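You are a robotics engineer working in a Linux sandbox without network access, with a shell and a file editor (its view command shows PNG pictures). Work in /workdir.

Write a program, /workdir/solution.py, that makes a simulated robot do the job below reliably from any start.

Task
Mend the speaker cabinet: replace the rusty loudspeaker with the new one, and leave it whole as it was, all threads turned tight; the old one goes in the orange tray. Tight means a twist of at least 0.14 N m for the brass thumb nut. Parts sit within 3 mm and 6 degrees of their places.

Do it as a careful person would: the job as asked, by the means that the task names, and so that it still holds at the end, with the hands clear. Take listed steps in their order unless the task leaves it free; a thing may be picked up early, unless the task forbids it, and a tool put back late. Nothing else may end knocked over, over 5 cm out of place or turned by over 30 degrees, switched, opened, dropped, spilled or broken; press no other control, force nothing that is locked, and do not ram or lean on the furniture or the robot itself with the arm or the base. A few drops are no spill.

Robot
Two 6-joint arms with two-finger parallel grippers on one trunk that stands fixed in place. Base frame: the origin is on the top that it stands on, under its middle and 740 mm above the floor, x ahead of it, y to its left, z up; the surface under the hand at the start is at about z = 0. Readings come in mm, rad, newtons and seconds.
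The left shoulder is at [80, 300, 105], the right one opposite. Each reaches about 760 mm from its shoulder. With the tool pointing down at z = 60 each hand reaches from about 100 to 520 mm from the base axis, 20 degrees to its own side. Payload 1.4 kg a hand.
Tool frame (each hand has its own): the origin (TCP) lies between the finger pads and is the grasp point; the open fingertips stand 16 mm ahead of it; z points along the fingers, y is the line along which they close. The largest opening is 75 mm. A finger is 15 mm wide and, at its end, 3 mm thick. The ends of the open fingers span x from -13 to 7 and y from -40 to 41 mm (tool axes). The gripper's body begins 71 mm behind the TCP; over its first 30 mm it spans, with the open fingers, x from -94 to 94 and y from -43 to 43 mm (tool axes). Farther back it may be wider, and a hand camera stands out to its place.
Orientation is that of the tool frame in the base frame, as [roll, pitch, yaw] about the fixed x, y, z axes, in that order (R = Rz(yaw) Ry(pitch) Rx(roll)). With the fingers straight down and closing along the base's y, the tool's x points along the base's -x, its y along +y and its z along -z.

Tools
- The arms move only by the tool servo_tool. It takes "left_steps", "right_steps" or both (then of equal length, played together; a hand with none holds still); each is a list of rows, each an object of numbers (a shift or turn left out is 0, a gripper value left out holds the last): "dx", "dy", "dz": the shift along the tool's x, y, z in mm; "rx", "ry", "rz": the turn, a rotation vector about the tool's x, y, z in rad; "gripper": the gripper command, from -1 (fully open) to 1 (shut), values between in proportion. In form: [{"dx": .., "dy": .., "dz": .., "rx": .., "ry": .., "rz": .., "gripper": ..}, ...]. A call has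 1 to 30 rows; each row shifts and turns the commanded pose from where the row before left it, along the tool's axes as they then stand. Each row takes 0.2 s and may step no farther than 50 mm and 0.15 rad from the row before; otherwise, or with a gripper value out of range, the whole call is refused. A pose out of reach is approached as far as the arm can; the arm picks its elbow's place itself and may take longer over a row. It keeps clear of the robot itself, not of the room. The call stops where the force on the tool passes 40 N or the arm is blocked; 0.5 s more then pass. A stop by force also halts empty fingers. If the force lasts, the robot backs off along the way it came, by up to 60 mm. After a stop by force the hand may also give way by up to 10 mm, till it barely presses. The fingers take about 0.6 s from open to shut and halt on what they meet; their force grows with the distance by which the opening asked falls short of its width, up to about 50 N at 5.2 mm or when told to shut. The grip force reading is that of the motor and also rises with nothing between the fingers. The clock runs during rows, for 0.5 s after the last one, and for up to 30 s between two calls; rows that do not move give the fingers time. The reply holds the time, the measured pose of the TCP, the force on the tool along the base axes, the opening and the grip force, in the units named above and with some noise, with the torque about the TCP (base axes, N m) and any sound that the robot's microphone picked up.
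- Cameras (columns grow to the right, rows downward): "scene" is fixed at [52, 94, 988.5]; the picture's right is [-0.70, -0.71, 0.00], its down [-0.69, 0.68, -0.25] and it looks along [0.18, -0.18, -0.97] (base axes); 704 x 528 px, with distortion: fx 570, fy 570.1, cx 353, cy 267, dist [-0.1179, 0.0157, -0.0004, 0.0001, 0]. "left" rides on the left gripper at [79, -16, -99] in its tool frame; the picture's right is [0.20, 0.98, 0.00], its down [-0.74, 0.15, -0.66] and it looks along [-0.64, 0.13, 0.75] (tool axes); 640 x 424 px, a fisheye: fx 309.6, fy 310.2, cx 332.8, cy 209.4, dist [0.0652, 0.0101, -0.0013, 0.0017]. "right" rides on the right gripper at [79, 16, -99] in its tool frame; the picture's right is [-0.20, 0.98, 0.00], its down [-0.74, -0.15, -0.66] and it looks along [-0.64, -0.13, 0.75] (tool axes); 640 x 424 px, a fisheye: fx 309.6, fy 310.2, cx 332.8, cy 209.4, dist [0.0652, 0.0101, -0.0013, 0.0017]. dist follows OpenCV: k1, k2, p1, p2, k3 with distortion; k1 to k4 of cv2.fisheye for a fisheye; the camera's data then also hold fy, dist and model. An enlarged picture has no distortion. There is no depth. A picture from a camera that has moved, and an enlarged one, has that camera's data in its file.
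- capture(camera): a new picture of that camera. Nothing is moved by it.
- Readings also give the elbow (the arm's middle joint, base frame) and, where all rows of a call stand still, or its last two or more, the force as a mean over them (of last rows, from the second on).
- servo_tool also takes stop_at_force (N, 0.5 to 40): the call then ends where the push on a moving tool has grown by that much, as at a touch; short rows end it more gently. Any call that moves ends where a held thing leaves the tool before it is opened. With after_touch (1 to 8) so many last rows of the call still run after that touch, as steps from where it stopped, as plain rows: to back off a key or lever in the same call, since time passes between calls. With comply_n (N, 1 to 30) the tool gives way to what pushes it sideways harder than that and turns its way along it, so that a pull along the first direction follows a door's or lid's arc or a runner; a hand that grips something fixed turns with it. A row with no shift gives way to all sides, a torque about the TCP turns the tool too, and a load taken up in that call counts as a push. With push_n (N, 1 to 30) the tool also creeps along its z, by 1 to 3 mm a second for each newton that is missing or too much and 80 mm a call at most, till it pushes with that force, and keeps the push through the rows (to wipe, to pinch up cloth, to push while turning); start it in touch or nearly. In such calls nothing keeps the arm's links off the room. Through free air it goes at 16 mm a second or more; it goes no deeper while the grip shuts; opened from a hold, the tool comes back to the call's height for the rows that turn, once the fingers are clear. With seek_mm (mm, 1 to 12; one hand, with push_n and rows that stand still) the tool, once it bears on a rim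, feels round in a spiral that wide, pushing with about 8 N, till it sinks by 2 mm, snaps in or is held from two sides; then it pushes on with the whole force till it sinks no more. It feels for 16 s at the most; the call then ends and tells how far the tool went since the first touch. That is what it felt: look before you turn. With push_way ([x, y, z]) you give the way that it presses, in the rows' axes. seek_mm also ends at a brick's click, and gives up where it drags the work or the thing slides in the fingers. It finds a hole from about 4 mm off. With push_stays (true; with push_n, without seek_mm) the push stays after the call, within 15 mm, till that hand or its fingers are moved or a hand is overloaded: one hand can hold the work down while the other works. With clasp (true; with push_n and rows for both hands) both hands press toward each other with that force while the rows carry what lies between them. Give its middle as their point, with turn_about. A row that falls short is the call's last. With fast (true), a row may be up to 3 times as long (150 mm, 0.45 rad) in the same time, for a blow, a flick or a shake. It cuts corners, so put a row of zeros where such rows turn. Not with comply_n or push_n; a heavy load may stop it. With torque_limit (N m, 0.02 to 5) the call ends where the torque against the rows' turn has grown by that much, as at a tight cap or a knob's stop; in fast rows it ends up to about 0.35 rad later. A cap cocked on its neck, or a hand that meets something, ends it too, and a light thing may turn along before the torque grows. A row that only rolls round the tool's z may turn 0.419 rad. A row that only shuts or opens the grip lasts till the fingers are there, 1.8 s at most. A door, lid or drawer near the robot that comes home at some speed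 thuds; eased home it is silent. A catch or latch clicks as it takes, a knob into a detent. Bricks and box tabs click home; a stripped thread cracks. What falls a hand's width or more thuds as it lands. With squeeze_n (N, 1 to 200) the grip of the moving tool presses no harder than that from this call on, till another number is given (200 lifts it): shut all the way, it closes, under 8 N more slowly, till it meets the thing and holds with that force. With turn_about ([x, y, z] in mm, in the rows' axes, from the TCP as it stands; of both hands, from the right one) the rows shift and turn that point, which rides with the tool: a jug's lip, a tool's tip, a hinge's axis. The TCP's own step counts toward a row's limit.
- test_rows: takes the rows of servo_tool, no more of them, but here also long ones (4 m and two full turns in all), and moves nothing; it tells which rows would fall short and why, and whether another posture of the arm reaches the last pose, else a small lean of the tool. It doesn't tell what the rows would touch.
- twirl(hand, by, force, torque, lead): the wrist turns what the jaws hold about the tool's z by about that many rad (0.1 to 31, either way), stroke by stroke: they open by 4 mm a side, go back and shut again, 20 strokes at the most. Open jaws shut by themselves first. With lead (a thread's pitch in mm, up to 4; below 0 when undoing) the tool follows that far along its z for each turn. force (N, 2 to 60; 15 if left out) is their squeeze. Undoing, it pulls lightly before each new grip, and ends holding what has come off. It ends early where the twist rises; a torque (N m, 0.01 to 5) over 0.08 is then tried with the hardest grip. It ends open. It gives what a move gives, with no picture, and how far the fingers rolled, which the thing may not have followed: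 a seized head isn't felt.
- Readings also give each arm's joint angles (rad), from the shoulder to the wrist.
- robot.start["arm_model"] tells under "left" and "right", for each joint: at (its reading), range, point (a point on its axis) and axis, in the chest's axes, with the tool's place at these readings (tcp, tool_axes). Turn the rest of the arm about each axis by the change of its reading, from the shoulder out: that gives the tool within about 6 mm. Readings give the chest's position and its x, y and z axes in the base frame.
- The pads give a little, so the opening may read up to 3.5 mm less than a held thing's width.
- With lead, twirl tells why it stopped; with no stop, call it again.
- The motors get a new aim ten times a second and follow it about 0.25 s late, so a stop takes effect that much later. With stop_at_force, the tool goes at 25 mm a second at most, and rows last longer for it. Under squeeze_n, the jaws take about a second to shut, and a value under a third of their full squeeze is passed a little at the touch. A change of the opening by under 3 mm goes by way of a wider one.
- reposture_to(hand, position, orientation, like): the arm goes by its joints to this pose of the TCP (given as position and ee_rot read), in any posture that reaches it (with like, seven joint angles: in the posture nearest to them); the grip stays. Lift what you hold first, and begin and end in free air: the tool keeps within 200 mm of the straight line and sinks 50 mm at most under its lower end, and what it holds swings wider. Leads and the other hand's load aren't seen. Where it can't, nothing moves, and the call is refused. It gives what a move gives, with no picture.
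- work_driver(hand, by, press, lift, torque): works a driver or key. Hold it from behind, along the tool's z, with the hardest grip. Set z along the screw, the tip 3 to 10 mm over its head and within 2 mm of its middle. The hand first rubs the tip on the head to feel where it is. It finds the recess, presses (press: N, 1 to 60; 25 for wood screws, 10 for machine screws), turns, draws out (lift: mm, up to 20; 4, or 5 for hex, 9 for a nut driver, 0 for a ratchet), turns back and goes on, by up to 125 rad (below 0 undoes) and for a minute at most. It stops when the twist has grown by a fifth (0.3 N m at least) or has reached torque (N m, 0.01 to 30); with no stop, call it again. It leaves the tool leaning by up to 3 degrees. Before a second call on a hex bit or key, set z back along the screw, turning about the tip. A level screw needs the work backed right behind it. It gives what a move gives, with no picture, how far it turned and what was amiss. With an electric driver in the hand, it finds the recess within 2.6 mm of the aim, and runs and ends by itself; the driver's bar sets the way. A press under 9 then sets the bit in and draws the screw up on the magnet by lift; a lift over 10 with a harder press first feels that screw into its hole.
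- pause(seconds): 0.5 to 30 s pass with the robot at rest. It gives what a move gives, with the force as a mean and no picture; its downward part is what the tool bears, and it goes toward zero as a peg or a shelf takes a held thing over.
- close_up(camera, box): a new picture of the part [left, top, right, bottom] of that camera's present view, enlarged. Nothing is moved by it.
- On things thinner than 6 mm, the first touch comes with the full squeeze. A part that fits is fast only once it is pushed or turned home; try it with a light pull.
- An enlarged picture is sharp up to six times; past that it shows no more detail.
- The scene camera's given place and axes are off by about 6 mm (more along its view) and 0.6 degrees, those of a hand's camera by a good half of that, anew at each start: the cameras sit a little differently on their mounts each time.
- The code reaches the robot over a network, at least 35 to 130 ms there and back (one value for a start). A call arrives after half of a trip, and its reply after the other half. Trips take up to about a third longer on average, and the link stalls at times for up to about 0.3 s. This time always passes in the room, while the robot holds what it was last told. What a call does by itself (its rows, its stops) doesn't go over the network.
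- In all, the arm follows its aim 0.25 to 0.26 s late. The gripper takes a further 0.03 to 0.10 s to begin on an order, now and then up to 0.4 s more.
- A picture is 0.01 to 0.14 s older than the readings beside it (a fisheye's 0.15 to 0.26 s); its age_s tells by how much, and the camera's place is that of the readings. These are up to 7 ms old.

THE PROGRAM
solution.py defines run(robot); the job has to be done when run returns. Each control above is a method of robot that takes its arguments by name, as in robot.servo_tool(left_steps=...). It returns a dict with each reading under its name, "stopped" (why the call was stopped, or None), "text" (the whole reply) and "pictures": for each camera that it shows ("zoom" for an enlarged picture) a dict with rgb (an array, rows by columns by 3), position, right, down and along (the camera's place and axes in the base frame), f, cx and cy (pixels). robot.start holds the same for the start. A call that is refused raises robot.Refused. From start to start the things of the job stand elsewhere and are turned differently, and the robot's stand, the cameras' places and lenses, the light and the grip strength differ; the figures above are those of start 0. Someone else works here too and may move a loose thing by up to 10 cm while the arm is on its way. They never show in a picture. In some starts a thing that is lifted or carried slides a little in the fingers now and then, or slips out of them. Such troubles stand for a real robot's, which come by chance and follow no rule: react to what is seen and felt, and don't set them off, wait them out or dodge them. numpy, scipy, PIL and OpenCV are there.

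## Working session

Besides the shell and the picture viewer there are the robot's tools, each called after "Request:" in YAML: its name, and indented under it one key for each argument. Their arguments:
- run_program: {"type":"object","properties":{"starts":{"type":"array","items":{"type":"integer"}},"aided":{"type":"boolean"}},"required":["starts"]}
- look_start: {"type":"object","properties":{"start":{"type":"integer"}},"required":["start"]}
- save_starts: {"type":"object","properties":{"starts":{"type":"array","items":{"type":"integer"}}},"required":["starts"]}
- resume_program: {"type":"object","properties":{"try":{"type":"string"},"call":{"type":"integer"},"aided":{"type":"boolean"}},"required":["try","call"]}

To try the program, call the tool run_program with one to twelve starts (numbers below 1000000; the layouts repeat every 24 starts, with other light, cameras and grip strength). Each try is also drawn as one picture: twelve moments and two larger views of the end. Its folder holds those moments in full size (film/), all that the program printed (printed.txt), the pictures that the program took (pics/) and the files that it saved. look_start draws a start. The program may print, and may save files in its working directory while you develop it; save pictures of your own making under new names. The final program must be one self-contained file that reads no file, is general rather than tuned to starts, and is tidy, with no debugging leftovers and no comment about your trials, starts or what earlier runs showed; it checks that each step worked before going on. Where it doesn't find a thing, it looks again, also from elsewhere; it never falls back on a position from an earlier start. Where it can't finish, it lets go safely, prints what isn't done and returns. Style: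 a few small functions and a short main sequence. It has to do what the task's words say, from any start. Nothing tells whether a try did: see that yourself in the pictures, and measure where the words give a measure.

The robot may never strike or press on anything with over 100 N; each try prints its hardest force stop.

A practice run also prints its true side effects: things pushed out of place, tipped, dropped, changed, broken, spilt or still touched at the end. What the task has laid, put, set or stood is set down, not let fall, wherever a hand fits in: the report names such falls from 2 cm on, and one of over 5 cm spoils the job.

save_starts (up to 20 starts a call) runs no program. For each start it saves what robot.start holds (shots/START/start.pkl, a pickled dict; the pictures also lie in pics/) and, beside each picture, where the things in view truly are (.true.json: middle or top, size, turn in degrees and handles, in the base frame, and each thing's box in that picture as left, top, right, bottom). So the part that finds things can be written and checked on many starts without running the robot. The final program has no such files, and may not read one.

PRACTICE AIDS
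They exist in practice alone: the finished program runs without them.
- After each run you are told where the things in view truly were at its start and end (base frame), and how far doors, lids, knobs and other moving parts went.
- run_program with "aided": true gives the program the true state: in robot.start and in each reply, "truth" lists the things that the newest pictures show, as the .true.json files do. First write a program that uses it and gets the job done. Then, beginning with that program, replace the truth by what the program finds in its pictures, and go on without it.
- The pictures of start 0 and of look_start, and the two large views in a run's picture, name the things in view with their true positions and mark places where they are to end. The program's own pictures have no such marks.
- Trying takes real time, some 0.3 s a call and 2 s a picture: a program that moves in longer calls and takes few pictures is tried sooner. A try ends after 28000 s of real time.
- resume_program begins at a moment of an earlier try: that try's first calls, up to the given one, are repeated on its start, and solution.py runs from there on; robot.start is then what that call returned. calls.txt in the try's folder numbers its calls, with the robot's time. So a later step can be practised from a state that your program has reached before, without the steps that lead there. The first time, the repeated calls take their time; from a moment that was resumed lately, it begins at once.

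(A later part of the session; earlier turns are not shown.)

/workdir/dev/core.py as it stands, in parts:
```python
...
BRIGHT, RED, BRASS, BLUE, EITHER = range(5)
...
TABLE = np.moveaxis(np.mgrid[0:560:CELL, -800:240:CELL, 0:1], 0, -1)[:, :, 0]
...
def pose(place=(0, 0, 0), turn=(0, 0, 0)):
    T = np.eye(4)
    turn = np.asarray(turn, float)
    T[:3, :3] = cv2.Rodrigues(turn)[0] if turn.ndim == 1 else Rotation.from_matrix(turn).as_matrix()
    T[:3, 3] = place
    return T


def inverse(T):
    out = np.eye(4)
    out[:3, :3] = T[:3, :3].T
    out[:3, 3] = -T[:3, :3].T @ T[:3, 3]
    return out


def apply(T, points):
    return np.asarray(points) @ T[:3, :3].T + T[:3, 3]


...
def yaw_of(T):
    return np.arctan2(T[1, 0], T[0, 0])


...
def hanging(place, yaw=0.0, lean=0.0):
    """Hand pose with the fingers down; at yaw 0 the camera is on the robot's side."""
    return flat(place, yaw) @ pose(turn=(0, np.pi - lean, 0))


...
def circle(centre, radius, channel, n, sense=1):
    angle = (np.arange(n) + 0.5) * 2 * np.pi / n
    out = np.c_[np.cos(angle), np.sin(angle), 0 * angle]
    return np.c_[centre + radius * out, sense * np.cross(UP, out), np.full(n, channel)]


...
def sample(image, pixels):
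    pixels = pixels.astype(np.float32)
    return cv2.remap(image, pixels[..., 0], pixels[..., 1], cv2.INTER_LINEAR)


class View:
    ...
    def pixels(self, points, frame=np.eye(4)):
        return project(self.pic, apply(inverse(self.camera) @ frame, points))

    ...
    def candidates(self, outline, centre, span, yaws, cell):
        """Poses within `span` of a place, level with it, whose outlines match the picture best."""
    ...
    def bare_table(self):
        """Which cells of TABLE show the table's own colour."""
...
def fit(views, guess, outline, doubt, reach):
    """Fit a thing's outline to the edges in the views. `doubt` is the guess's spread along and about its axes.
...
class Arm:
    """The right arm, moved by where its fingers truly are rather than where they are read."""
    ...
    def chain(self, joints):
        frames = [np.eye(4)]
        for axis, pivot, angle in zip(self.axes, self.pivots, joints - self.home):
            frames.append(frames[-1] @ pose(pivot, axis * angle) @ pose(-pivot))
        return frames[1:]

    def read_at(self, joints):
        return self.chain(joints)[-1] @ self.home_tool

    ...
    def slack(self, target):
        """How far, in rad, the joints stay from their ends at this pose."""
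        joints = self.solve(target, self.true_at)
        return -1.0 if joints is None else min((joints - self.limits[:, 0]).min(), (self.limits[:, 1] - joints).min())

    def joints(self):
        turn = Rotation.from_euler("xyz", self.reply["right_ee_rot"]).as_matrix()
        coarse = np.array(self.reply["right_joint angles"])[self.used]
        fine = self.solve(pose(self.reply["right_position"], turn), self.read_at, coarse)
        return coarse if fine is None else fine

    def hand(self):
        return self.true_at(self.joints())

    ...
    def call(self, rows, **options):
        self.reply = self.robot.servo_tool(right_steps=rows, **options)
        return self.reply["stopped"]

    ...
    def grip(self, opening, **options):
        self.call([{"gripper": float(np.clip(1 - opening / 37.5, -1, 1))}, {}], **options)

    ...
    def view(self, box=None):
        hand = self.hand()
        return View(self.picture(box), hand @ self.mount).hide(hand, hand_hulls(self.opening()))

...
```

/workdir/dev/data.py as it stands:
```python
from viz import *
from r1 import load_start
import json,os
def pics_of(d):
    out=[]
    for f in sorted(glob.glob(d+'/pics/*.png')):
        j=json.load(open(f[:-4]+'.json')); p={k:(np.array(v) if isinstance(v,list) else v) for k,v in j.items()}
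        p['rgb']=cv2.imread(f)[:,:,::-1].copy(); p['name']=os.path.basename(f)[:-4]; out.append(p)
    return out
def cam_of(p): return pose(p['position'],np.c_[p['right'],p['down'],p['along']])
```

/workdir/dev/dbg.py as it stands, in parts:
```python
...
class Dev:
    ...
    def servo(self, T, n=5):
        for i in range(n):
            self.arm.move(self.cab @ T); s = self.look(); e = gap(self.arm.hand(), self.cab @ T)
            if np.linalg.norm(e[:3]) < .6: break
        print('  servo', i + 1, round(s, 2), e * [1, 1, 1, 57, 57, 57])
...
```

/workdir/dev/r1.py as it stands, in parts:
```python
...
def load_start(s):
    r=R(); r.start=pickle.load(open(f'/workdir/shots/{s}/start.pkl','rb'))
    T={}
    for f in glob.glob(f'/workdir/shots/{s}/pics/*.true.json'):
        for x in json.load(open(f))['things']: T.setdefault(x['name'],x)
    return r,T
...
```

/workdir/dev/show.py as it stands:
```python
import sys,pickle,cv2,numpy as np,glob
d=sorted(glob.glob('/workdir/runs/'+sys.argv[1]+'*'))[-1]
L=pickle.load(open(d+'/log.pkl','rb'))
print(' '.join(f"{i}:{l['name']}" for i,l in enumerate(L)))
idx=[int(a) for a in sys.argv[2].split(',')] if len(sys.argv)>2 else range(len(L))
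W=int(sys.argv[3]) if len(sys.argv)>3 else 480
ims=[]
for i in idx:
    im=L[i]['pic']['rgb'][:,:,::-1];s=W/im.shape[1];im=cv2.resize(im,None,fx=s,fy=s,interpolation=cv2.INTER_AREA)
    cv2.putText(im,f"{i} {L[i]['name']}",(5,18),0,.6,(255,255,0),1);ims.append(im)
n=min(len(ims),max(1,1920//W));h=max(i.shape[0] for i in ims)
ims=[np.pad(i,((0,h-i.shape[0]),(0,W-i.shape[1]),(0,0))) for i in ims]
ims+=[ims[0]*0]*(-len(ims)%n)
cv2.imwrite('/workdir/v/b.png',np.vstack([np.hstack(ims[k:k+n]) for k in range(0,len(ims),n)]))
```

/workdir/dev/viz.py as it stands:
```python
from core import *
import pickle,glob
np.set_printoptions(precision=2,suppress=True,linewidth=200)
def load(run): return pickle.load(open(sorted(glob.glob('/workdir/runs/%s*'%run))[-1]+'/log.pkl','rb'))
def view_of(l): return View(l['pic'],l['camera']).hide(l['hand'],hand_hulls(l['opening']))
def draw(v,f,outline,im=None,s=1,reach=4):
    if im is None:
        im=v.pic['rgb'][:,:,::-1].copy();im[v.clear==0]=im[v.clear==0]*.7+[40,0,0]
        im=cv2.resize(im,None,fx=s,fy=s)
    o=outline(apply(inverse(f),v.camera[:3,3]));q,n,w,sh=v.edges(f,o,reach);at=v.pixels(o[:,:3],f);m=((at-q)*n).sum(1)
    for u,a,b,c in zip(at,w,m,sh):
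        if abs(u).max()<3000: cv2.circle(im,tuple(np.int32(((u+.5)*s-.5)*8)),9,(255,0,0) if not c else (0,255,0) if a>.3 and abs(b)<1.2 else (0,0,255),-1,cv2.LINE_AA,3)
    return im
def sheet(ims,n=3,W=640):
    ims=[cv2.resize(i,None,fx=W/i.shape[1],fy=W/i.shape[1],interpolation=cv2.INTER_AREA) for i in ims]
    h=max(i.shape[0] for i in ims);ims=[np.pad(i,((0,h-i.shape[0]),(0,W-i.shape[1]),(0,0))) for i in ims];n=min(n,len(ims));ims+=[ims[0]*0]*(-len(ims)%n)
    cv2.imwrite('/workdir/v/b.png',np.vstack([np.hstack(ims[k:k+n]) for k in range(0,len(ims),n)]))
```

```bash
cd /workdir/dev && head -20 ../runs/018_start3/printed.txt | cut -c1-230; tail -n 2 ../runs/018_start3/calls.txt
```

```text
[ 0.05 -0.09 17.22] [-0.29  0.01] 0.8418811195775082
  servo 4 0.86 [-0.02 -0.37  0.32  0.06  0.08 -0.31]
   [-60.73   0.36  72.38] [-0.1, 0.9, -0.1]
   [-60.45  -0.    68.16] [-0.4, -1.1, 0.5]
   [-60.34  -0.19  63.42] [0.5, 0.4, 1.6]
0 w 20.5 F [3.2, 2.0, 1.1] M 0.01 0.07 a -1.39 nut [-60.72  -0.54  63.72] G [ 1.57  0.08 15.66] 0.81 0.84 [ 247.48 -110.71] -87.1 None
1 w 20.8 F [2.5, 1.7, 7.4] M 0.0 0.06 a -1.38 nut [-60.61  -0.21  63.06] G [-0.57  0.09 18.79] 0.86 0.78 [ 247.48 -110.23] -87.0 None
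2 w 20.8 F [4.2, 3.5, 3.1] M 0.02 0.04 a -1.38 nut [-60.53  -0.3   62.54] G [ 1.23  0.04 17.88] 0.85 0.78 [ 246.3  -109.97] -87.0 None
3 w 20.5 F [1.2, 0.4, -0.5] M -0.02 0.06 a -1.37 nut [-60.88  -0.54  62.66] G [ 0.65  0.13 17.17] 0.86 0.81 [ 247.77 -110.76] -87.1 None
4 w 21.1 F [3.0, 3.6, 3.8] M -0.02 0.0 a -1.38 nut [-60.58  -0.29  62.11] G [ 0.6   0.06 18.  ] 0.85 0.76 [ 247.32 -110.1 ] -86.9 None
5 w 20.8 F [3.4, 1.8, 4.6] M 0.02 0.07 a -1.38 nut [-60.64  -0.25  61.53] G [ 1.16  0.08 18.03] 0.84 0.83 [ 247.53 -110.37] -87.0 None
6 w 20.5 F [-3.0, -1.6, 0.2] M -0.03 0.02 a -1.38 nut [-60.89  -0.6   61.76] G [ 1.68  0.13 16.93] 0.85 0.86 [ 247.09 -110.98] -87.0 None
7 w 20.8 F [3.4, 1.6, 4.1] M -0.01 0.03 a -1.38 nut [-60.87  -0.59  61.21] G [ 0.75  0.14 17.54] 0.84 0.88 [ 247.19 -110.42] -86.8 None
8 w 21.1 F [-0.7, -1.0, 1.8] M -0.03 0.05 a -1.38 nut [-60.99  -0.7   61.11] G [ 0.94  0.17 18.04] 0.87 0.81 [ 246.92 -110.66] -87.0 None
9 w 20.5 F [-1.3, 0.2, 0.4] M 0.0 0.06 a -1.38 nut [-60.88  -0.6   60.68] G [ 1.07  0.16 18.05] 0.85 0.78 [ 247.18 -110.73] -86.9 None
10 w 20.8 F [2.4, 1.9, 4.3] M -0.04 0.03 a -1.37 nut [-60.74  -0.53  60.18] G [ 1.36  0.12 17.34] 0.85 0.81 [ 247.14 -110.42] -87.1 None
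11 w 20.8 F [2.1, 1.6, 1.0] M 0.0 0.07 a -1.37 nut [-60.77  -0.52  59.87] G [ 1.11  0.12 17.08] 0.85 0.86 [ 247.35 -110.48] -87.0 None
12 w 20.8 F [2.5, 1.5, 1.8] M 0.0 0.06 a -1.38 nut [-60.78  -0.51  59.51] G [ 1.36  0.12 17.42] 0.84 0.8 [ 247.27 -110.67] -87.0 None
13 w 20.5 F [0.7, 1.0, 0.7] M -0.01 0.0 a -0.42 nut [-60.06  -0.3   58.79] G [ 0.79  0.03 18.18] 0.85 0.68 [ 247.6  -110.65] -86.7 stopped in row 15 (right hand): the torque grew by the amount asked; the commanded pose is now the 
[{'name': 'speaker cabinet', 'centre': [246.0, -110.0, 36.0], 'size': [210.0, 150.0, 71.0], 'yaw': -87.0, 'tilt': 0, 'foot_top_z': [0.0, 71.0]}, {'name': 'new loudspeaker', 'centre': [250.0, -330.0, 19.0], 'size': [92.0, 92.0, 38.
245 432.0 s close_up
246 432.2 s capture
```

View /workdir/runs/018_start3/film.png

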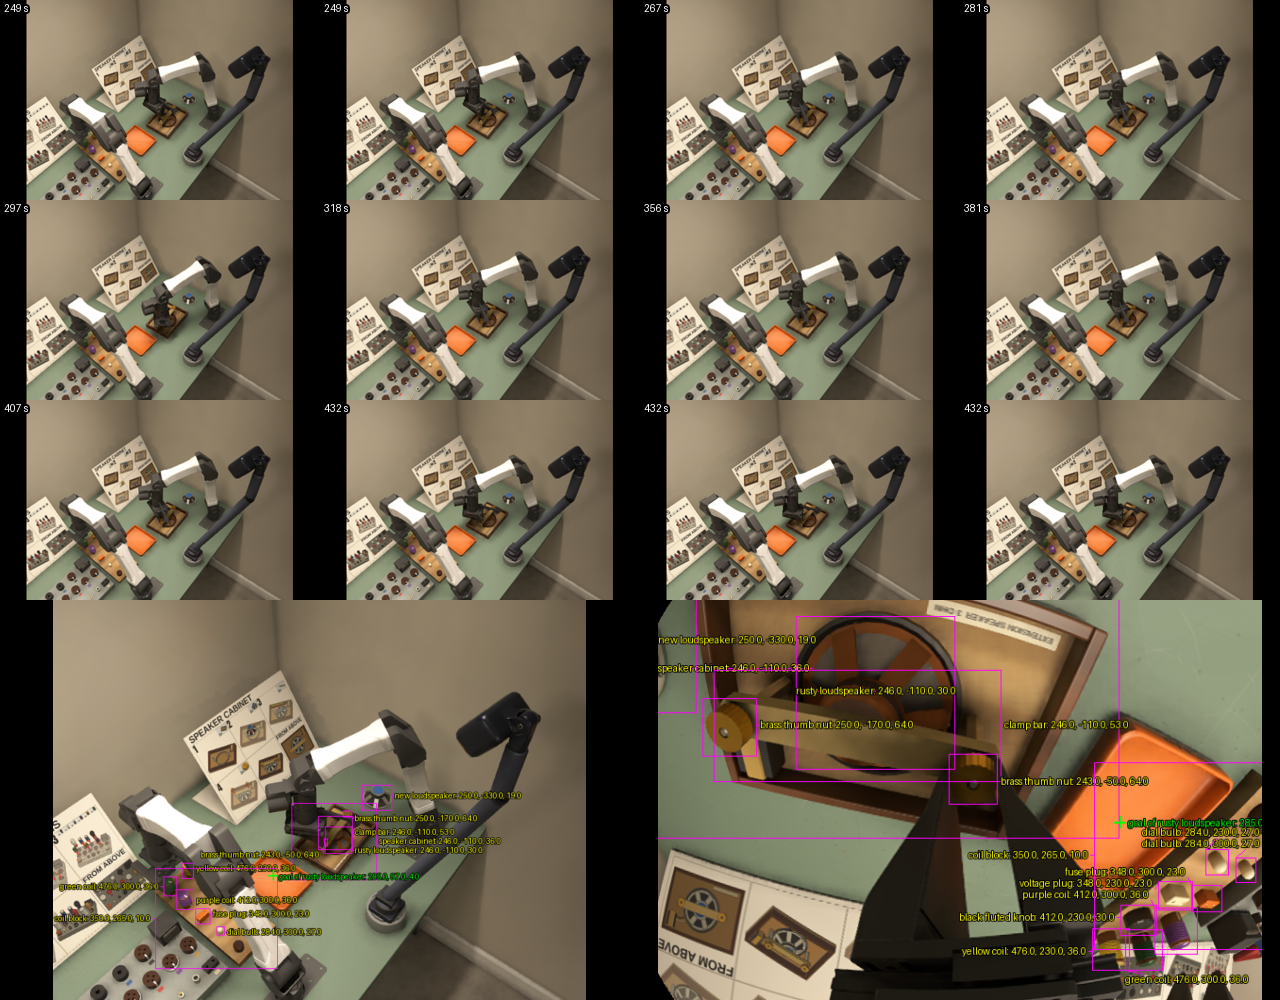

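```bash
cd /workdir/dev && cat > e9.py <<'EOF'
def run(robot):
    d = Dev(robot, '018'); arm = d.arm
    def tr():
        T = robot.capture(camera='right')['truth']
        return [(t['name'][:3], t['yaw']) for t in T if 'nut' in t['name'] or 'cabinet' in t['name']]
    d.servo(inverse(d.cab) @ arm.hand(), 1)
    def row(n, step):
        arm.call([{'rz': step}] * n + [{}, {}, {}])
        r = arm.reply
        extra = [l for l in r['text'].split('\n') if not l.startswith(('left', 'right_', 'chest', 't:', 'right joints allow'))]
        print(round(arm.joints()[5], 3), r['right_force'], r['right_moment'], r['right_gripper_width'], r['stopped'], extra, tr())
    row(1, 0)
    for k in range(18): row(1, .05)
    print(arm.reply['text'])
EOF
./mk core.py dbg.py e9.py
```

```text
(no output)
```

Request:
resume_program:
  try: "018_start3"
  call: 246
  aided: true

```text
start 3: the program ran to its end; ended at 464 s after 41 calls; force stops 0; side effects: ls nut is still touched; picture: runs/019_start3/film.png
truly, at the start (base frame, mm): speaker cabinet middle [246.0, -111.0, 36.0], turned -86.0 degrees; new loudspeaker middle [250.0, -330.0, 19.0], turned 177.0 degrees; clamp bar middle [246.0, -111.0, 53.0], turned -86.0 degrees; brass thumb nut middle [242.0, -51.0, 64.0], turned -86.0 degrees; brass thumb nut middle [250.0, -171.0, 64.0], turned -86.0 degrees; rusty loudspeaker middle [246.0, -111.0, 30.0], turned -86.0 degrees; orange tray top [285.0, 97.0, 4.0], turned -90.0 degrees; purple coil middle [412.0, 300.0, 36.0], turned -80.0 degrees; fuse plug middle [348.0, 300.0, 23.0], turned -90.0 degrees; green coil middle [476.0, 300.0, 36.0], turned -65.0 degrees; black fluted knob middle [412.0, 230.0, 30.0], turned -90.0 degrees; voltage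 plug middle [348.0, 230.0, 23.0], turned -90.0 degrees; yellow coil middle [476.0, 230.0, 36.0], turned -110.0 degrees; coil block middle [350.0, 265.0, 10.0], turned -90.0 degrees; dial bulb middle [284.0, 300.0, 27.0], turned -90.0 degrees; dial bulb middle [284.0, 230.0, 27.0], turned -90.0 degrees
truly, at the end (base frame, mm): speaker cabinet middle [246.0, -110.0, 36.0], turned -87.0 degrees; new loudspeaker middle [250.0, -330.0, 19.0], turned 177.0 degrees; clamp bar middle [246.0, -110.0, 53.0], turned -87.0 degrees; brass thumb nut middle [243.0, -50.0, 64.0], turned 48.0 degrees; brass thumb nut middle [250.0, -170.0, 64.0], turned -87.0 degrees; rusty loudspeaker middle [246.0, -110.0, 30.0], turned -87.0 degrees; orange tray top [285.0, 97.0, 4.0], turned -90.0 degrees; purple coil middle [412.0, 300.0, 36.0], turned -80.0 degrees; fuse plug middle [348.0, 300.0, 23.0], turned -90.0 degrees; green coil middle [476.0, 300.0, 36.0], turned -65.0 degrees; black fluted knob middle [412.0, 230.0, 30.0], turned -90.0 degrees; voltage plug middle [348.0, 230.0, 23.0], turned -90.0 degrees; yellow coil middle [476.0, 230.0, 36.0], turned -110.0 degrees; coil block middle [350.0, 265.0, 10.0], turned -90.0 degrees; dial bulb middle [284.0, 300.0, 27.0], turned -90.0 degrees; dial bulb middle [284.0, 230.0, 27.0], turned -90.0 degrees
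', 70.0), ('bra', -87.0)]
0.407 [2.2, 2.7, 1.9] [0.09, 0.06, 0.07] 20.5 None [] [('spe', -87.0), ('bra', 68.0), ('bra', -87.0)]
0.453 [-0.7, 0.8, 1.8] [0.01, -0.04, 0.21] 20.5 None [] [('spe', -87.0), ('bra', 66.0), ('bra', -87.0)]
0.491 [2.8, 3.4, 0.5] [-0.01, -0.02, 0.19] 20.5 None [] [('spe', -87.0), ('bra', 64.0), ('bra', -87.0)]
0.537 [-1.9, -0.9, -0.6] [0.14, 0.01, 0.14] 20.5 None [] [('spe', -87.0), ('bra', 62.0), ('bra', -87.0)]
0.577 [2.5, 1.7, 1.9] [0.24, 0.05, 0.19] 20.5 None [] [('spe', -87.0), ('bra', 60.0), ('bra', -87.0)]
0.622 [1.9, 2.6, 2.4] [0.08, 0.02, 0.22] 20.5 None [] [('spe', -87.0), ('bra', 58.0), ('bra', -87.0)]
0.666 [2.9, 1.5, 0.2] [0.24, 0.07, 0.2] 20.5 None [] [('spe', -87.0), ('bra', 56.0), ('bra', -87.0)]
0.706 [2.1, 2.4, 0.6] [0.19, -0.05, 0.24] 20.5 None [] [('spe', -87.0), ('bra', 53.0), ('bra', -87.0)]
0.753 [2.3, 1.4, 1.6] [0.28, -0.06, 0.26] 20.5 None [] [('spe', -87.0), ('bra', 51.0), ('bra', -87.0)]
0.796 [2.4, 2.8, -1.5] [0.22, 0.02, 0.29] 20.8 None [] [('spe', -87.0), ('bra', 50.0), ('bra', -87.0)]
0.841 [1.0, 1.3, 1.3] [0.25, -0.02, 0.22] 20.8 None [] [('spe', -87.0), ('bra', 49.0), ('bra', -87.0)]
0.892 [1.5, 3.1, -1.3] [0.08, -0.05, 0.23] 20.8 None [] [('spe', -87.0), ('bra', 49.0), ('bra', -87.0)]
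0.938 [0.8, 2.2, -1.2] [0.05, -0.08, 0.25] 20.8 None [] [('spe', -87.0), ('bra', 48.0), ('bra', -87.0)]
0.982 [1.4, 2.6, -0.4] [0.15, -0.01, 0.2] 20.8 None [] [('spe', -87.0), ('bra', 48.0), ('bra', -87.0)]
1.031 [1.6, 2.4, -2.0] [0.14, 0.04, 0.22] 20.8 None [] [('spe', -87.0), ('bra', 48.0), ('bra', -87.0)]
1.085 [0.7, 0.9, -2.9] [0.06, 0.05, 0.16] 20.8 None [] [('spe', -87.0), ('bra', 48.0), ('bra', -87.0)]
t: 463.9
left_position: [399.2, 297.8, 123.5]
left_ee_rot: [-3.138, 0.007, -3.138]
left_force: [0.1, -0.5, -0.2]
left_mean force: [-0.3, -0.04, -0.03]
left_moment: [0.02, -0.01, 0.02]
left_gripper_width: 75.1
left_grasp_force: 0.0
left_joint angles: [0.003, 0.431, 0.0, 1.304, 1.401, 1.567, 0.007]
left_elbow: [190.1, 300.0, 345.1]
right_position: [245.6, -57.4, 77.4]
right_ee_rot: [-3.105, -0.017, 2.847]
right_force: [0.7, 0.9, -2.9]
right_mean force: [0.67, 1.56, -2.77]
right_moment: [0.06, 0.05, 0.16]
right_gripper_width: 20.8
right_grasp_force: 31.2
right_joint angles: [0.791, 0.248, 0.0, 1.74, 1.194, 1.573, 1.086]
right_elbow: [120.1, -240.2, 361.0]
right joints allow a turn about the tool's z of: [0.873, -3.316]
chest position: [-0.0, 0.1, 105.0]
chest axes: [[1.0, 0.0, 0.0], [0.0, 1.0, 0.0], [0.0, 0.0, 1.0]]
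```

```bash
cd /workdir/dev && cat ../runs/019_start3/printed.txt | cut -c1-200 | head -24
```

```text
  servo 1 0.85 [-0.11  0.02 -0.02  0.05  0.11  0.01]
0.301 [-0.3, 0.0, 0.5] [0.01, 0.01, -0.07] 20.5 None [] [('spe', -87.0), ('bra', 72.0), ('bra', -87.0)]
0.321 [0.1, 2.3, 1.2] [-0.04, -0.06, 0.1] 20.5 None [] [('spe', -87.0), ('bra', 72.0), ('bra', -87.0)]
0.365 [2.5, 1.1, 1.5] [0.16, 0.01, 0.12] 20.5 None [] [('spe', -87.0), ('bra', 70.0), ('bra', -87.0)]
0.407 [2.2, 2.7, 1.9] [0.09, 0.06, 0.07] 20.5 None [] [('spe', -87.0), ('bra', 68.0), ('bra', -87.0)]
0.453 [-0.7, 0.8, 1.8] [0.01, -0.04, 0.21] 20.5 None [] [('spe', -87.0), ('bra', 66.0), ('bra', -87.0)]
0.491 [2.8, 3.4, 0.5] [-0.01, -0.02, 0.19] 20.5 None [] [('spe', -87.0), ('bra', 64.0), ('bra', -87.0)]
0.537 [-1.9, -0.9, -0.6] [0.14, 0.01, 0.14] 20.5 None [] [('spe', -87.0), ('bra', 62.0), ('bra', -87.0)]
0.577 [2.5, 1.7, 1.9] [0.24, 0.05, 0.19] 20.5 None [] [('spe', -87.0), ('bra', 60.0), ('bra', -87.0)]
0.622 [1.9, 2.6, 2.4] [0.08, 0.02, 0.22] 20.5 None [] [('spe', -87.0), ('bra', 58.0), ('bra', -87.0)]
0.666 [2.9, 1.5, 0.2] [0.24, 0.07, 0.2] 20.5 None [] [('spe', -87.0), ('bra', 56.0), ('bra', -87.0)]
0.706 [2.1, 2.4, 0.6] [0.19, -0.05, 0.24] 20.5 None [] [('spe', -87.0), ('bra', 53.0), ('bra', -87.0)]
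0.753 [2.3, 1.4, 1.6] [0.28, -0.06, 0.26] 20.5 None [] [('spe', -87.0), ('bra', 51.0), ('bra', -87.0)]
0.796 [2.4, 2.8, -1.5] [0.22, 0.02, 0.29] 20.8 None [] [('spe', -87.0), ('bra', 50.0), ('bra', -87.0)]
0.841 [1.0, 1.3, 1.3] [0.25, -0.02, 0.22] 20.8 None [] [('spe', -87.0), ('bra', 49.0), ('bra', -87.0)]
0.892 [1.5, 3.1, -1.3] [0.08, -0.05, 0.23] 20.8 None [] [('spe', -87.0), ('bra', 49.0), ('bra', -87.0)]
0.938 [0.8, 2.2, -1.2] [0.05, -0.08, 0.25] 20.8 None [] [('spe', -87.0), ('bra', 48.0), ('bra', -87.0)]
0.982 [1.4, 2.6, -0.4] [0.15, -0.01, 0.2] 20.8 None [] [('spe', -87.0), ('bra', 48.0), ('bra', -87.0)]
1.031 [1.6, 2.4, -2.0] [0.14, 0.04, 0.22] 20.8 None [] [('spe', -87.0), ('bra', 48.0), ('bra', -87.0)]
1.085 [0.7, 0.9, -2.9] [0.06, 0.05, 0.16] 20.8 None [] [('spe', -87.0), ('bra', 48.0), ('bra', -87.0)]
t: 463.9
left_position: [399.2, 297.8, 123.5]
left_ee_rot: [-3.138, 0.007, -3.138]
left_force: [0.1, -0.5, -0.2]
```

```bash
cd /workdir/dev && cat > e9.py <<'EOF'
def run(robot):
    d = Dev(robot, '019'); arm = d.arm
    def tr():
        T = robot.capture(camera='right')['truth']
        return [(t['yaw']) for t in T if 'nut' in t['name'] or 'cabinet' in t['name']]
    def row(n, step):
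        arm.call([{'rz': step}] * n + [{}, {}, {}])
        r = arm.reply
        extra = [l for l in r['text'].split('\n') if not l.startswith(('left', 'right_', 'chest', 't:', 'right joints allow'))]
        print(round(arm.joints()[5], 3), r['right_force'], r['right_moment'][2], r['right_gripper_width'], r['right_grasp_force'], r['stopped'], extra, tr())
    bearing = arm.bearing(apply(d.cab, (-60, 0, 0))) - yaw_of(d.cab)
    for sq in (40, 200):
        arm.grip(32); d.servo(hanging((-60, 0, 75.7), bearing + .5), 3); arm.grip(0, squeeze_n=sq)
        row(1, 0)
        for k in range(10): row(2, .05)
    print('undo')
    for k in range(10): row(2, -.06)
EOF
./mk core.py dbg.py e9.py; tail -n 1 ../runs/019_start3/calls.txt
```

```text
287 464.1 s capture
```

Request:
resume_program:
  try: "019_start3"
  call: 287
  aided: true

```text
start 3: the program ran to its end; ended at 536 s after 81 calls; force stops 0; side effects: ls nut is still touched; picture: runs/020_start3/film.png
truly, at the start (base frame, mm): speaker cabinet middle [246.0, -111.0, 36.0], turned -86.0 degrees; new loudspeaker middle [250.0, -330.0, 19.0], turned 177.0 degrees; clamp bar middle [246.0, -111.0, 53.0], turned -86.0 degrees; brass thumb nut middle [242.0, -51.0, 64.0], turned -86.0 degrees; brass thumb nut middle [250.0, -171.0, 64.0], turned -86.0 degrees; rusty loudspeaker middle [246.0, -111.0, 30.0], turned -86.0 degrees; orange tray top [285.0, 97.0, 4.0], turned -90.0 degrees; purple coil middle [412.0, 300.0, 36.0], turned -80.0 degrees; fuse plug middle [348.0, 300.0, 23.0], turned -90.0 degrees; green coil middle [476.0, 300.0, 36.0], turned -65.0 degrees; black fluted knob middle [412.0, 230.0, 30.0], turned -90.0 degrees; voltage plug middle [348.0, 230.0, 23.0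], turned -90.0 degrees; yellow coil middle [476.0, 230.0, 36.0], turned -110.0 degrees; coil block middle [350.0, 265.0, 10.0], turned -90.0 degrees; dial bulb middle [284.0, 300.0, 27.0], turned -90.0 degrees; dial bulb middle [284.0, 230.0, 27.0], turned -90.0 degrees
truly, at the end (base frame, mm): speaker cabinet middle [246.0, -110.0, 36.0], turned -87.0 degrees; new loudspeaker middle [250.0, -330.0, 19.0], turned 177.0 degrees; clamp bar middle [246.0, -110.0, 53.0], turned -87.0 degrees; brass thumb nut middle [243.0, -50.0, 64.0], turned 75.0 degrees; brass thumb nut middle [250.0, -170.0, 64.0], turned -87.0 degrees; rusty loudspeaker middle [246.0, -110.0, 30.0], turned -87.0 degrees; orange tray top [285.0, 97.0, 4.0], turned -90.0 degrees; purple coil middle [412.0, 300.0, 36.0], turned -80.0 degrees; fuse plug middle [348.0, 300.0, 23.0], turned -90.0 degrees; green coil middle [476.0, 300.0, 36.0], turned -65.0 degrees; black fluted knob middle [412.0, 230.0, 30.0], turned -90.0 degrees; voltage plug middle [348.0, 230.0, 23.0], turned -90.0 degrees; yellow coil middle [476.0, 230.0, 36.0], turned -110.0 degrees; coil block middle [350.0, 265.0, 10.0], turned -90.0 degrees; dial bulb middle [284.0, 300.0, 27.0], turned -90.0 degrees; dial bulb middle [284.0, 230.0, 27.0], turned -90.0 degrees
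  servo 3 0.91 [-0.29 -0.99 -1.42 -0.09  0.25 -0.25]
-0.515 [0.4, 1.1, 0.4] 0.07 20.8 35.9 None [] [-87.0, 48.0, -86.0]
-0.467 [-2.3, -2.1, 0.3] 0.31 20.8 36.3 None [] [-87.0, 46.0, -86.0]
-0.368 [-2.5, -0.9, 0.0] 0.28 20.8 36.2 None [] [-87.0, 46.0, -86.0]
-0.275 [-1.7, -2.7, 0.3] 0.2 20.8 36.2 None [] [-87.0, 45.0, -86.0]
-0.18 [-0.3, -2.2, -0.1] 0.1 20.5 33.9 None [] [-87.0, 45.0, -86.0]
-0.108 [1.7, 3.1, 4.2] 0.28 20.5 34.8 None [] [-87.0, 45.0, -86.0]
-0.033 [-1.4, -1.9, 0.3] 0.35 20.5 34.9 None [] [-87.0, 43.0, -86.0]
0.063 [0.7, -0.6, 0.9] 0.33 20.8 36.4 None [] [-87.0, 42.0, -86.0]
0.151 [0.9, 0.0, 0.4] 0.26 20.8 36.5 None [] [-87.0, 42.0, -86.0]
0.251 [1.5, 2.6, 4.0] 0.2 20.8 35.5 None [] [-87.0, 41.0, -86.0]
0.342 [-0.4, -1.2, 0.8] 0.16 20.5 34.7 None [] [-87.0, 41.0, -86.0]
  servo 3 0.91 [ 0.64 -0.75  0.04 -0.12 -0.1  -0.26]
-0.512 [0.7, 0.7, 0.0] -0.05 20.5 51.7 None [] [-87.0, 41.0, -86.0]
-0.48 [-2.2, -3.4, 0.3] 0.39 20.5 52.2 None [] [-87.0, 39.0, -86.0]
-0.395 [-1.7, -2.2, -0.2] 0.46 20.5 52.4 None [] [-87.0, 34.0, -86.0]
-0.313 [0.3, -2.2, 0.4] 0.6 20.5 51.8 None [] [-87.0, 30.0, -86.0]
-0.226 [-2.0, -3.6, 0.5] 0.6 20.5 51.4 None [] [-87.0, 25.0, -86.0]
-0.136 [-1.9, -3.0, -0.7] 0.53 20.8 52.0 None [] [-87.0, 25.0, -87.0]
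-0.04 [-2.2, -2.8, -0.1] 0.46 20.8 52.3 None [] [-87.0, 24.0, -87.0]
0.059 [-2.7, -2.9, -0.5] 0.31 20.5 52.5 None [] [-87.0, 24.0, -87.0]
0.157 [2.0, 1.9, 1.2] 0.24 20.2 51.2 None [] [-87.0, 23.0, -87.0]
0.224 [-1.2, -1.2, -1.1] 0.49 20.2 51.7 None [] [-87.0, 23.0, -87.0]
0.299 [2.6, 1.6, 3.4] 0.58 20.5 51.9 None [] [-87.0, 22.0, -87.0]
undo
0.287 [-1.0, -4.8, -0.3] -0.21 20.5 52.3 None [] [-87.0, 22.0, -87.0]
0.186 [-1.6, -3.1, 0.1] -0.33 20.2 51.7 None [] [-87.0, 23.0, -87.0]
0.106 [-1.3, -4.0, -1.1] -0.51 20.5 51.8 None [] [-87.0, 25.0, -87.0]
-0.01 [2.8, 0.5, 0.4] -0.49 20.5 52.1 None [] [-87.0, 32.0, -87.0]
-0.118 [0.8, 0.3, 0.2] -0.34 20.5 52.0 None [] [-87.0, 39.0, -87.0]
-0.228 [2.9, 1.8, 0.4] -0.26 20.5 51.7 None [] [-87.0, 46.0, -87.0]
-0.342 [0.9, -1.6, -0.1] -0.2 20.5 51.8 None [] [-87.0, 53.0, -87.0]
-0.455 [-1.8, -3.6, -0.7] -0.18 20.5 51.9 None [] [-87.0, 60.0, -87.0]
-0.569 [3.2, 3.5, -0.6] -0.08 20.5 52.6 None [] [-87.0, 68.0, -87.0]
-0.684 [2.0, 4.4, 0.5] -0.08 20.5 51.4 None [] [-87.0, 75.0, -87.0]
```

```bash
cd /workdir/dev && cat ../runs/020_start3/printed.txt | cut -c1-160 | head -40
```

```text
  servo 3 0.91 [-0.29 -0.99 -1.42 -0.09  0.25 -0.25]
-0.515 [0.4, 1.1, 0.4] 0.07 20.8 35.9 None [] [-87.0, 48.0, -86.0]
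-0.467 [-2.3, -2.1, 0.3] 0.31 20.8 36.3 None [] [-87.0, 46.0, -86.0]
-0.368 [-2.5, -0.9, 0.0] 0.28 20.8 36.2 None [] [-87.0, 46.0, -86.0]
-0.275 [-1.7, -2.7, 0.3] 0.2 20.8 36.2 None [] [-87.0, 45.0, -86.0]
-0.18 [-0.3, -2.2, -0.1] 0.1 20.5 33.9 None [] [-87.0, 45.0, -86.0]
-0.108 [1.7, 3.1, 4.2] 0.28 20.5 34.8 None [] [-87.0, 45.0, -86.0]
-0.033 [-1.4, -1.9, 0.3] 0.35 20.5 34.9 None [] [-87.0, 43.0, -86.0]
0.063 [0.7, -0.6, 0.9] 0.33 20.8 36.4 None [] [-87.0, 42.0, -86.0]
0.151 [0.9, 0.0, 0.4] 0.26 20.8 36.5 None [] [-87.0, 42.0, -86.0]
0.251 [1.5, 2.6, 4.0] 0.2 20.8 35.5 None [] [-87.0, 41.0, -86.0]
0.342 [-0.4, -1.2, 0.8] 0.16 20.5 34.7 None [] [-87.0, 41.0, -86.0]
  servo 3 0.91 [ 0.64 -0.75  0.04 -0.12 -0.1  -0.26]
-0.512 [0.7, 0.7, 0.0] -0.05 20.5 51.7 None [] [-87.0, 41.0, -86.0]
-0.48 [-2.2, -3.4, 0.3] 0.39 20.5 52.2 None [] [-87.0, 39.0, -86.0]
-0.395 [-1.7, -2.2, -0.2] 0.46 20.5 52.4 None [] [-87.0, 34.0, -86.0]
-0.313 [0.3, -2.2, 0.4] 0.6 20.5 51.8 None [] [-87.0, 30.0, -86.0]
-0.226 [-2.0, -3.6, 0.5] 0.6 20.5 51.4 None [] [-87.0, 25.0, -86.0]
-0.136 [-1.9, -3.0, -0.7] 0.53 20.8 52.0 None [] [-87.0, 25.0, -87.0]
-0.04 [-2.2, -2.8, -0.1] 0.46 20.8 52.3 None [] [-87.0, 24.0, -87.0]
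0.059 [-2.7, -2.9, -0.5] 0.31 20.5 52.5 None [] [-87.0, 24.0, -87.0]
0.157 [2.0, 1.9, 1.2] 0.24 20.2 51.2 None [] [-87.0, 23.0, -87.0]
0.224 [-1.2, -1.2, -1.1] 0.49 20.2 51.7 None [] [-87.0, 23.0, -87.0]
0.299 [2.6, 1.6, 3.4] 0.58 20.5 51.9 None [] [-87.0, 22.0, -87.0]
undo
0.287 [-1.0, -4.8, -0.3] -0.21 20.5 52.3 None [] [-87.0, 22.0, -87.0]
0.186 [-1.6, -3.1, 0.1] -0.33 20.2 51.7 None [] [-87.0, 23.0, -87.0]
0.106 [-1.3, -4.0, -1.1] -0.51 20.5 51.8 None [] [-87.0, 25.0, -87.0]
-0.01 [2.8, 0.5, 0.4] -0.49 20.5 52.1 None [] [-87.0, 32.0, -87.0]
-0.118 [0.8, 0.3, 0.2] -0.34 20.5 52.0 None [] [-87.0, 39.0, -87.0]
-0.228 [2.9, 1.8, 0.4] -0.26 20.5 51.7 None [] [-87.0, 46.0, -87.0]
-0.342 [0.9, -1.6, -0.1] -0.2 20.5 51.8 None [] [-87.0, 53.0, -87.0]
-0.455 [-1.8, -3.6, -0.7] -0.18 20.5 51.9 None [] [-87.0, 60.0, -87.0]
-0.569 [3.2, 3.5, -0.6] -0.08 20.5 52.6 None [] [-87.0, 68.0, -87.0]
-0.684 [2.0, 4.4, 0.5] -0.08 20.5 51.4 None [] [-87.0, 75.0, -87.0]
```

```bash
cd /workdir/dev && python3 show.py 014 4,5,6,11,15,16,17,18,19 480 | head -3; python3 show.py 012 0 | head -3;  python3 show.py 014 5,9,12,16,17,18,19,20 480 >/dev/null
```

```text
0:cab 1:cab 2:cab 3:cab 4:rgrip 5:rgripz 6:up12 7:rup 8:rupz 9:tray 10:above 11:down 12:up 13:empty 14:emptyz 15:new 16:newz 17:new 18:newz 19:new 20:newz 21:ngripz 22:nupz 23:cab 24:cab 25:cab 26:cab 27:nseatz 28:cab 29:cab 30:cab 31:cab 32:cab 33:nseatz 34:nseatz 35:cab 36:nseatz
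0:cab 1:cab 2:barz 3:cab 4:cab 5:cab 6:bargrip 7:bargripz 8:barup 9:barup 10:barup 11:barupz 12:barupz1 13:barupz2 14:barup 15:above 16:down 17:up 18:up2 19:rusty 20:rustyz 21:cab 22:cab 23:rustyz 24:cab 25:cab 26:rgrip 27:rgripz 28:rup 29:rup 30:rupz
```

View /workdir/v/b.png

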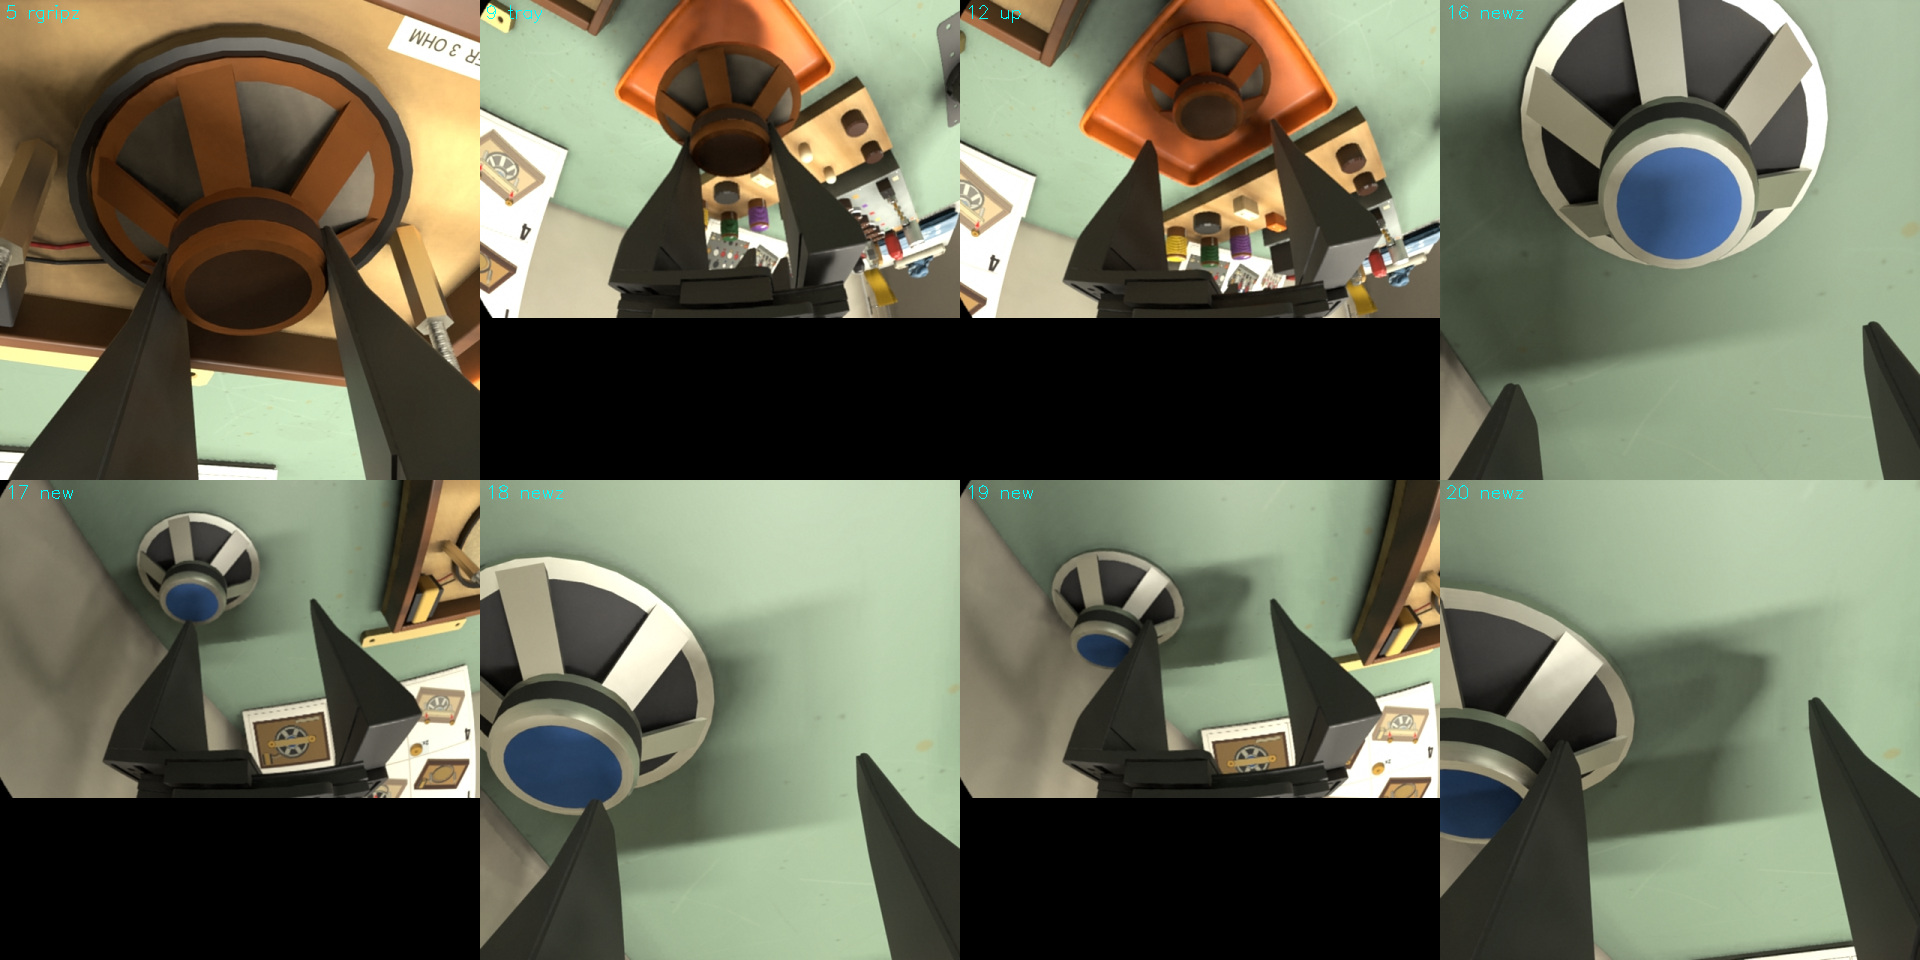

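```bash
cd /workdir/dev && df -h /workdir | tail -1; du -sh ../runs; ls ../runs/014_start3/pics | head -5; cat > t10.py <<'EOF'
from data import *
import time
C=load('014')
def spoke_turn(view, frame):
    ring = circle((0, 0, 12), 33, BRIGHT, 120)[:, :3]
    ring = ring[ring[:, :2] @ apply(inverse(frame), view.camera[:3, 3])[:2] > 0]
    light = np.log(sample(view.channels, view.pixels(ring, frame)[None])[0, :, BRIGHT] + 10)
    return np.angle((light - light.mean()) @ (ring[:, 0] + 1j * ring[:, 1]) ** 6) / 6
for i in (13,15,16,17,19):
    v=view_of(C[i]); f,_=v.candidates(new_speaker_outline,np.array((246,-392,0)),100,[0],2.5)[0]
    f,s=fit([v],f,new_speaker_outline,[5,5,2,.01,.01,.001],9); print(i,f[:3,3],s,np.degrees(spoke_turn(v,f)))
L=load('017'); r,T=load_start(22); arm=Arm(r); arm.errors=L[0]['errors']
v=view_of(L[0]); b=v.bare_table(); print(TABLE[0,b.sum(0)>=8,1].min())
WRIST=np.array([(527,y,z) for y in (-328,-268) for z in (268,328)])
for l in L[1:]:
    o=l['opening']/2+21
    P=np.array([(-94,y,z) for y in (-43,43) for z in (-71,-101)]+[(10,y,-71) for y in (-o,o)]+[(96,16,-99),(79,33,-99),(79,-1,-99)])
    print(apply(l['hand'],P)[:,1].min().round(),apply(arm.chain(l['q'])[3],WRIST)[:,1].min().round(), apply(pose(arm.errors[6:9],arm.errors[9:12])@arm.chain(l['q']+arm.errors[:6])[3],WRIST)[:,1].min().round(), apply(l['hand']@inverse(arm.read_at(l['q']))@arm.chain(l['q'])[3],WRIST)[:,1].min().round())
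t=time.time()
for k in range(50): arm.slack(hanging((250+k,-200,80),.5,.1))
print((time.time()-t)/50)
EOF
python3 t10.py; cut -c1-170 ../runs/017_start22/printed.txt
```

```text
/dev/vda        252G  2.5G   79G   3% /
887M	../runs
416_zoom.json
416_zoom.png
420_right.json
420_right.png
422_right.json
13 [ 250.16 -331.2     0.33] 0.7270937532991977 -3.627733832828544
15 [ 251.6  -331.45    0.91] 0.8646688875944718 -6.110960932177271
16 [ 251.57 -331.05    1.78] 0.7510362789954668 -6.208887786608835
17 [ 250.22 -368.52    1.06] 0.7922272793082303 -2.851032135649887
19 [ 250.35 -395.98    0.04] 0.5927305221557617 -3.944020325758884
-644.0
-613.0 -656.0 -652.0 -649.0
-609.0 -656.0 -651.0 -648.0
-609.0 -653.0 -651.0 -649.0
-646.0 -647.0 -642.0 -641.0
-603.0 -653.0 -650.0 -650.0
-626.0 -653.0 -649.0 -648.0
-642.0 -657.0 -653.0 -653.0
-645.0 -640.0 -638.0 -638.0
0.001965951919555664
mount [ 0.45 -1.85  2.74] [ 0.27 -0.14  0.08] 0.8797954377673921 0.9157303370786517
0.89 0.88 0.84 0.88 0.93 0.87 errors [-0.   -0.24 -0.72  4.63 -1.5  -4.17] [ 16.11  -1.66 -10.11] [-0.47 -0.15 -0.52] [ 265.42 -359.07] [0.42 0.26 0.24 0.12 0.09 0.16]
300 0 0.2 56 [ 296.18 -562.24   92.24] [1.7, -1.2, 2.1] stopped in row 7 (right hand): the force on the tool changed
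300 0 0.2 0 [ 295.49 -564.12   93.18] [2.3, -1.6, 0.6] stopped in row 7 (right hand): the force on the tool changed
230 -1.57 0 56 [ 224.46 -510.04   94.59] [1.5, 0.0, 1.6] stopped in row 6 (right hand): the force on the tool changed
250 0.8 0 56 [ 250.64 -587.48   90.37] [-1.2, 1.1, -0.5] stopped in row 17 (right hand): the force on the tool change
150 0 0 56 [ 145.48 -549.57   93.64] [0.9, 0.1, 0.8] stopped in row 12 (right hand): the force on the tool change
150 0.5 0 56 [ 148.43 -576.45   90.86] [2.6, -2.8, 0.3] stopped in row 15 (right hand): the force on the tool change
150 -1.3 0.3 56 [ 147.87 -563.25   90.22] [1.1, -1.1, 1.2] stopped in row 11 (right hand): the force on the tool change
150 -1.3 0.55 56 [ 148.12 -591.05   88.09] [1.3, -1.6, 0.9] stopped in row 12 (right hand): the force on the tool change
```

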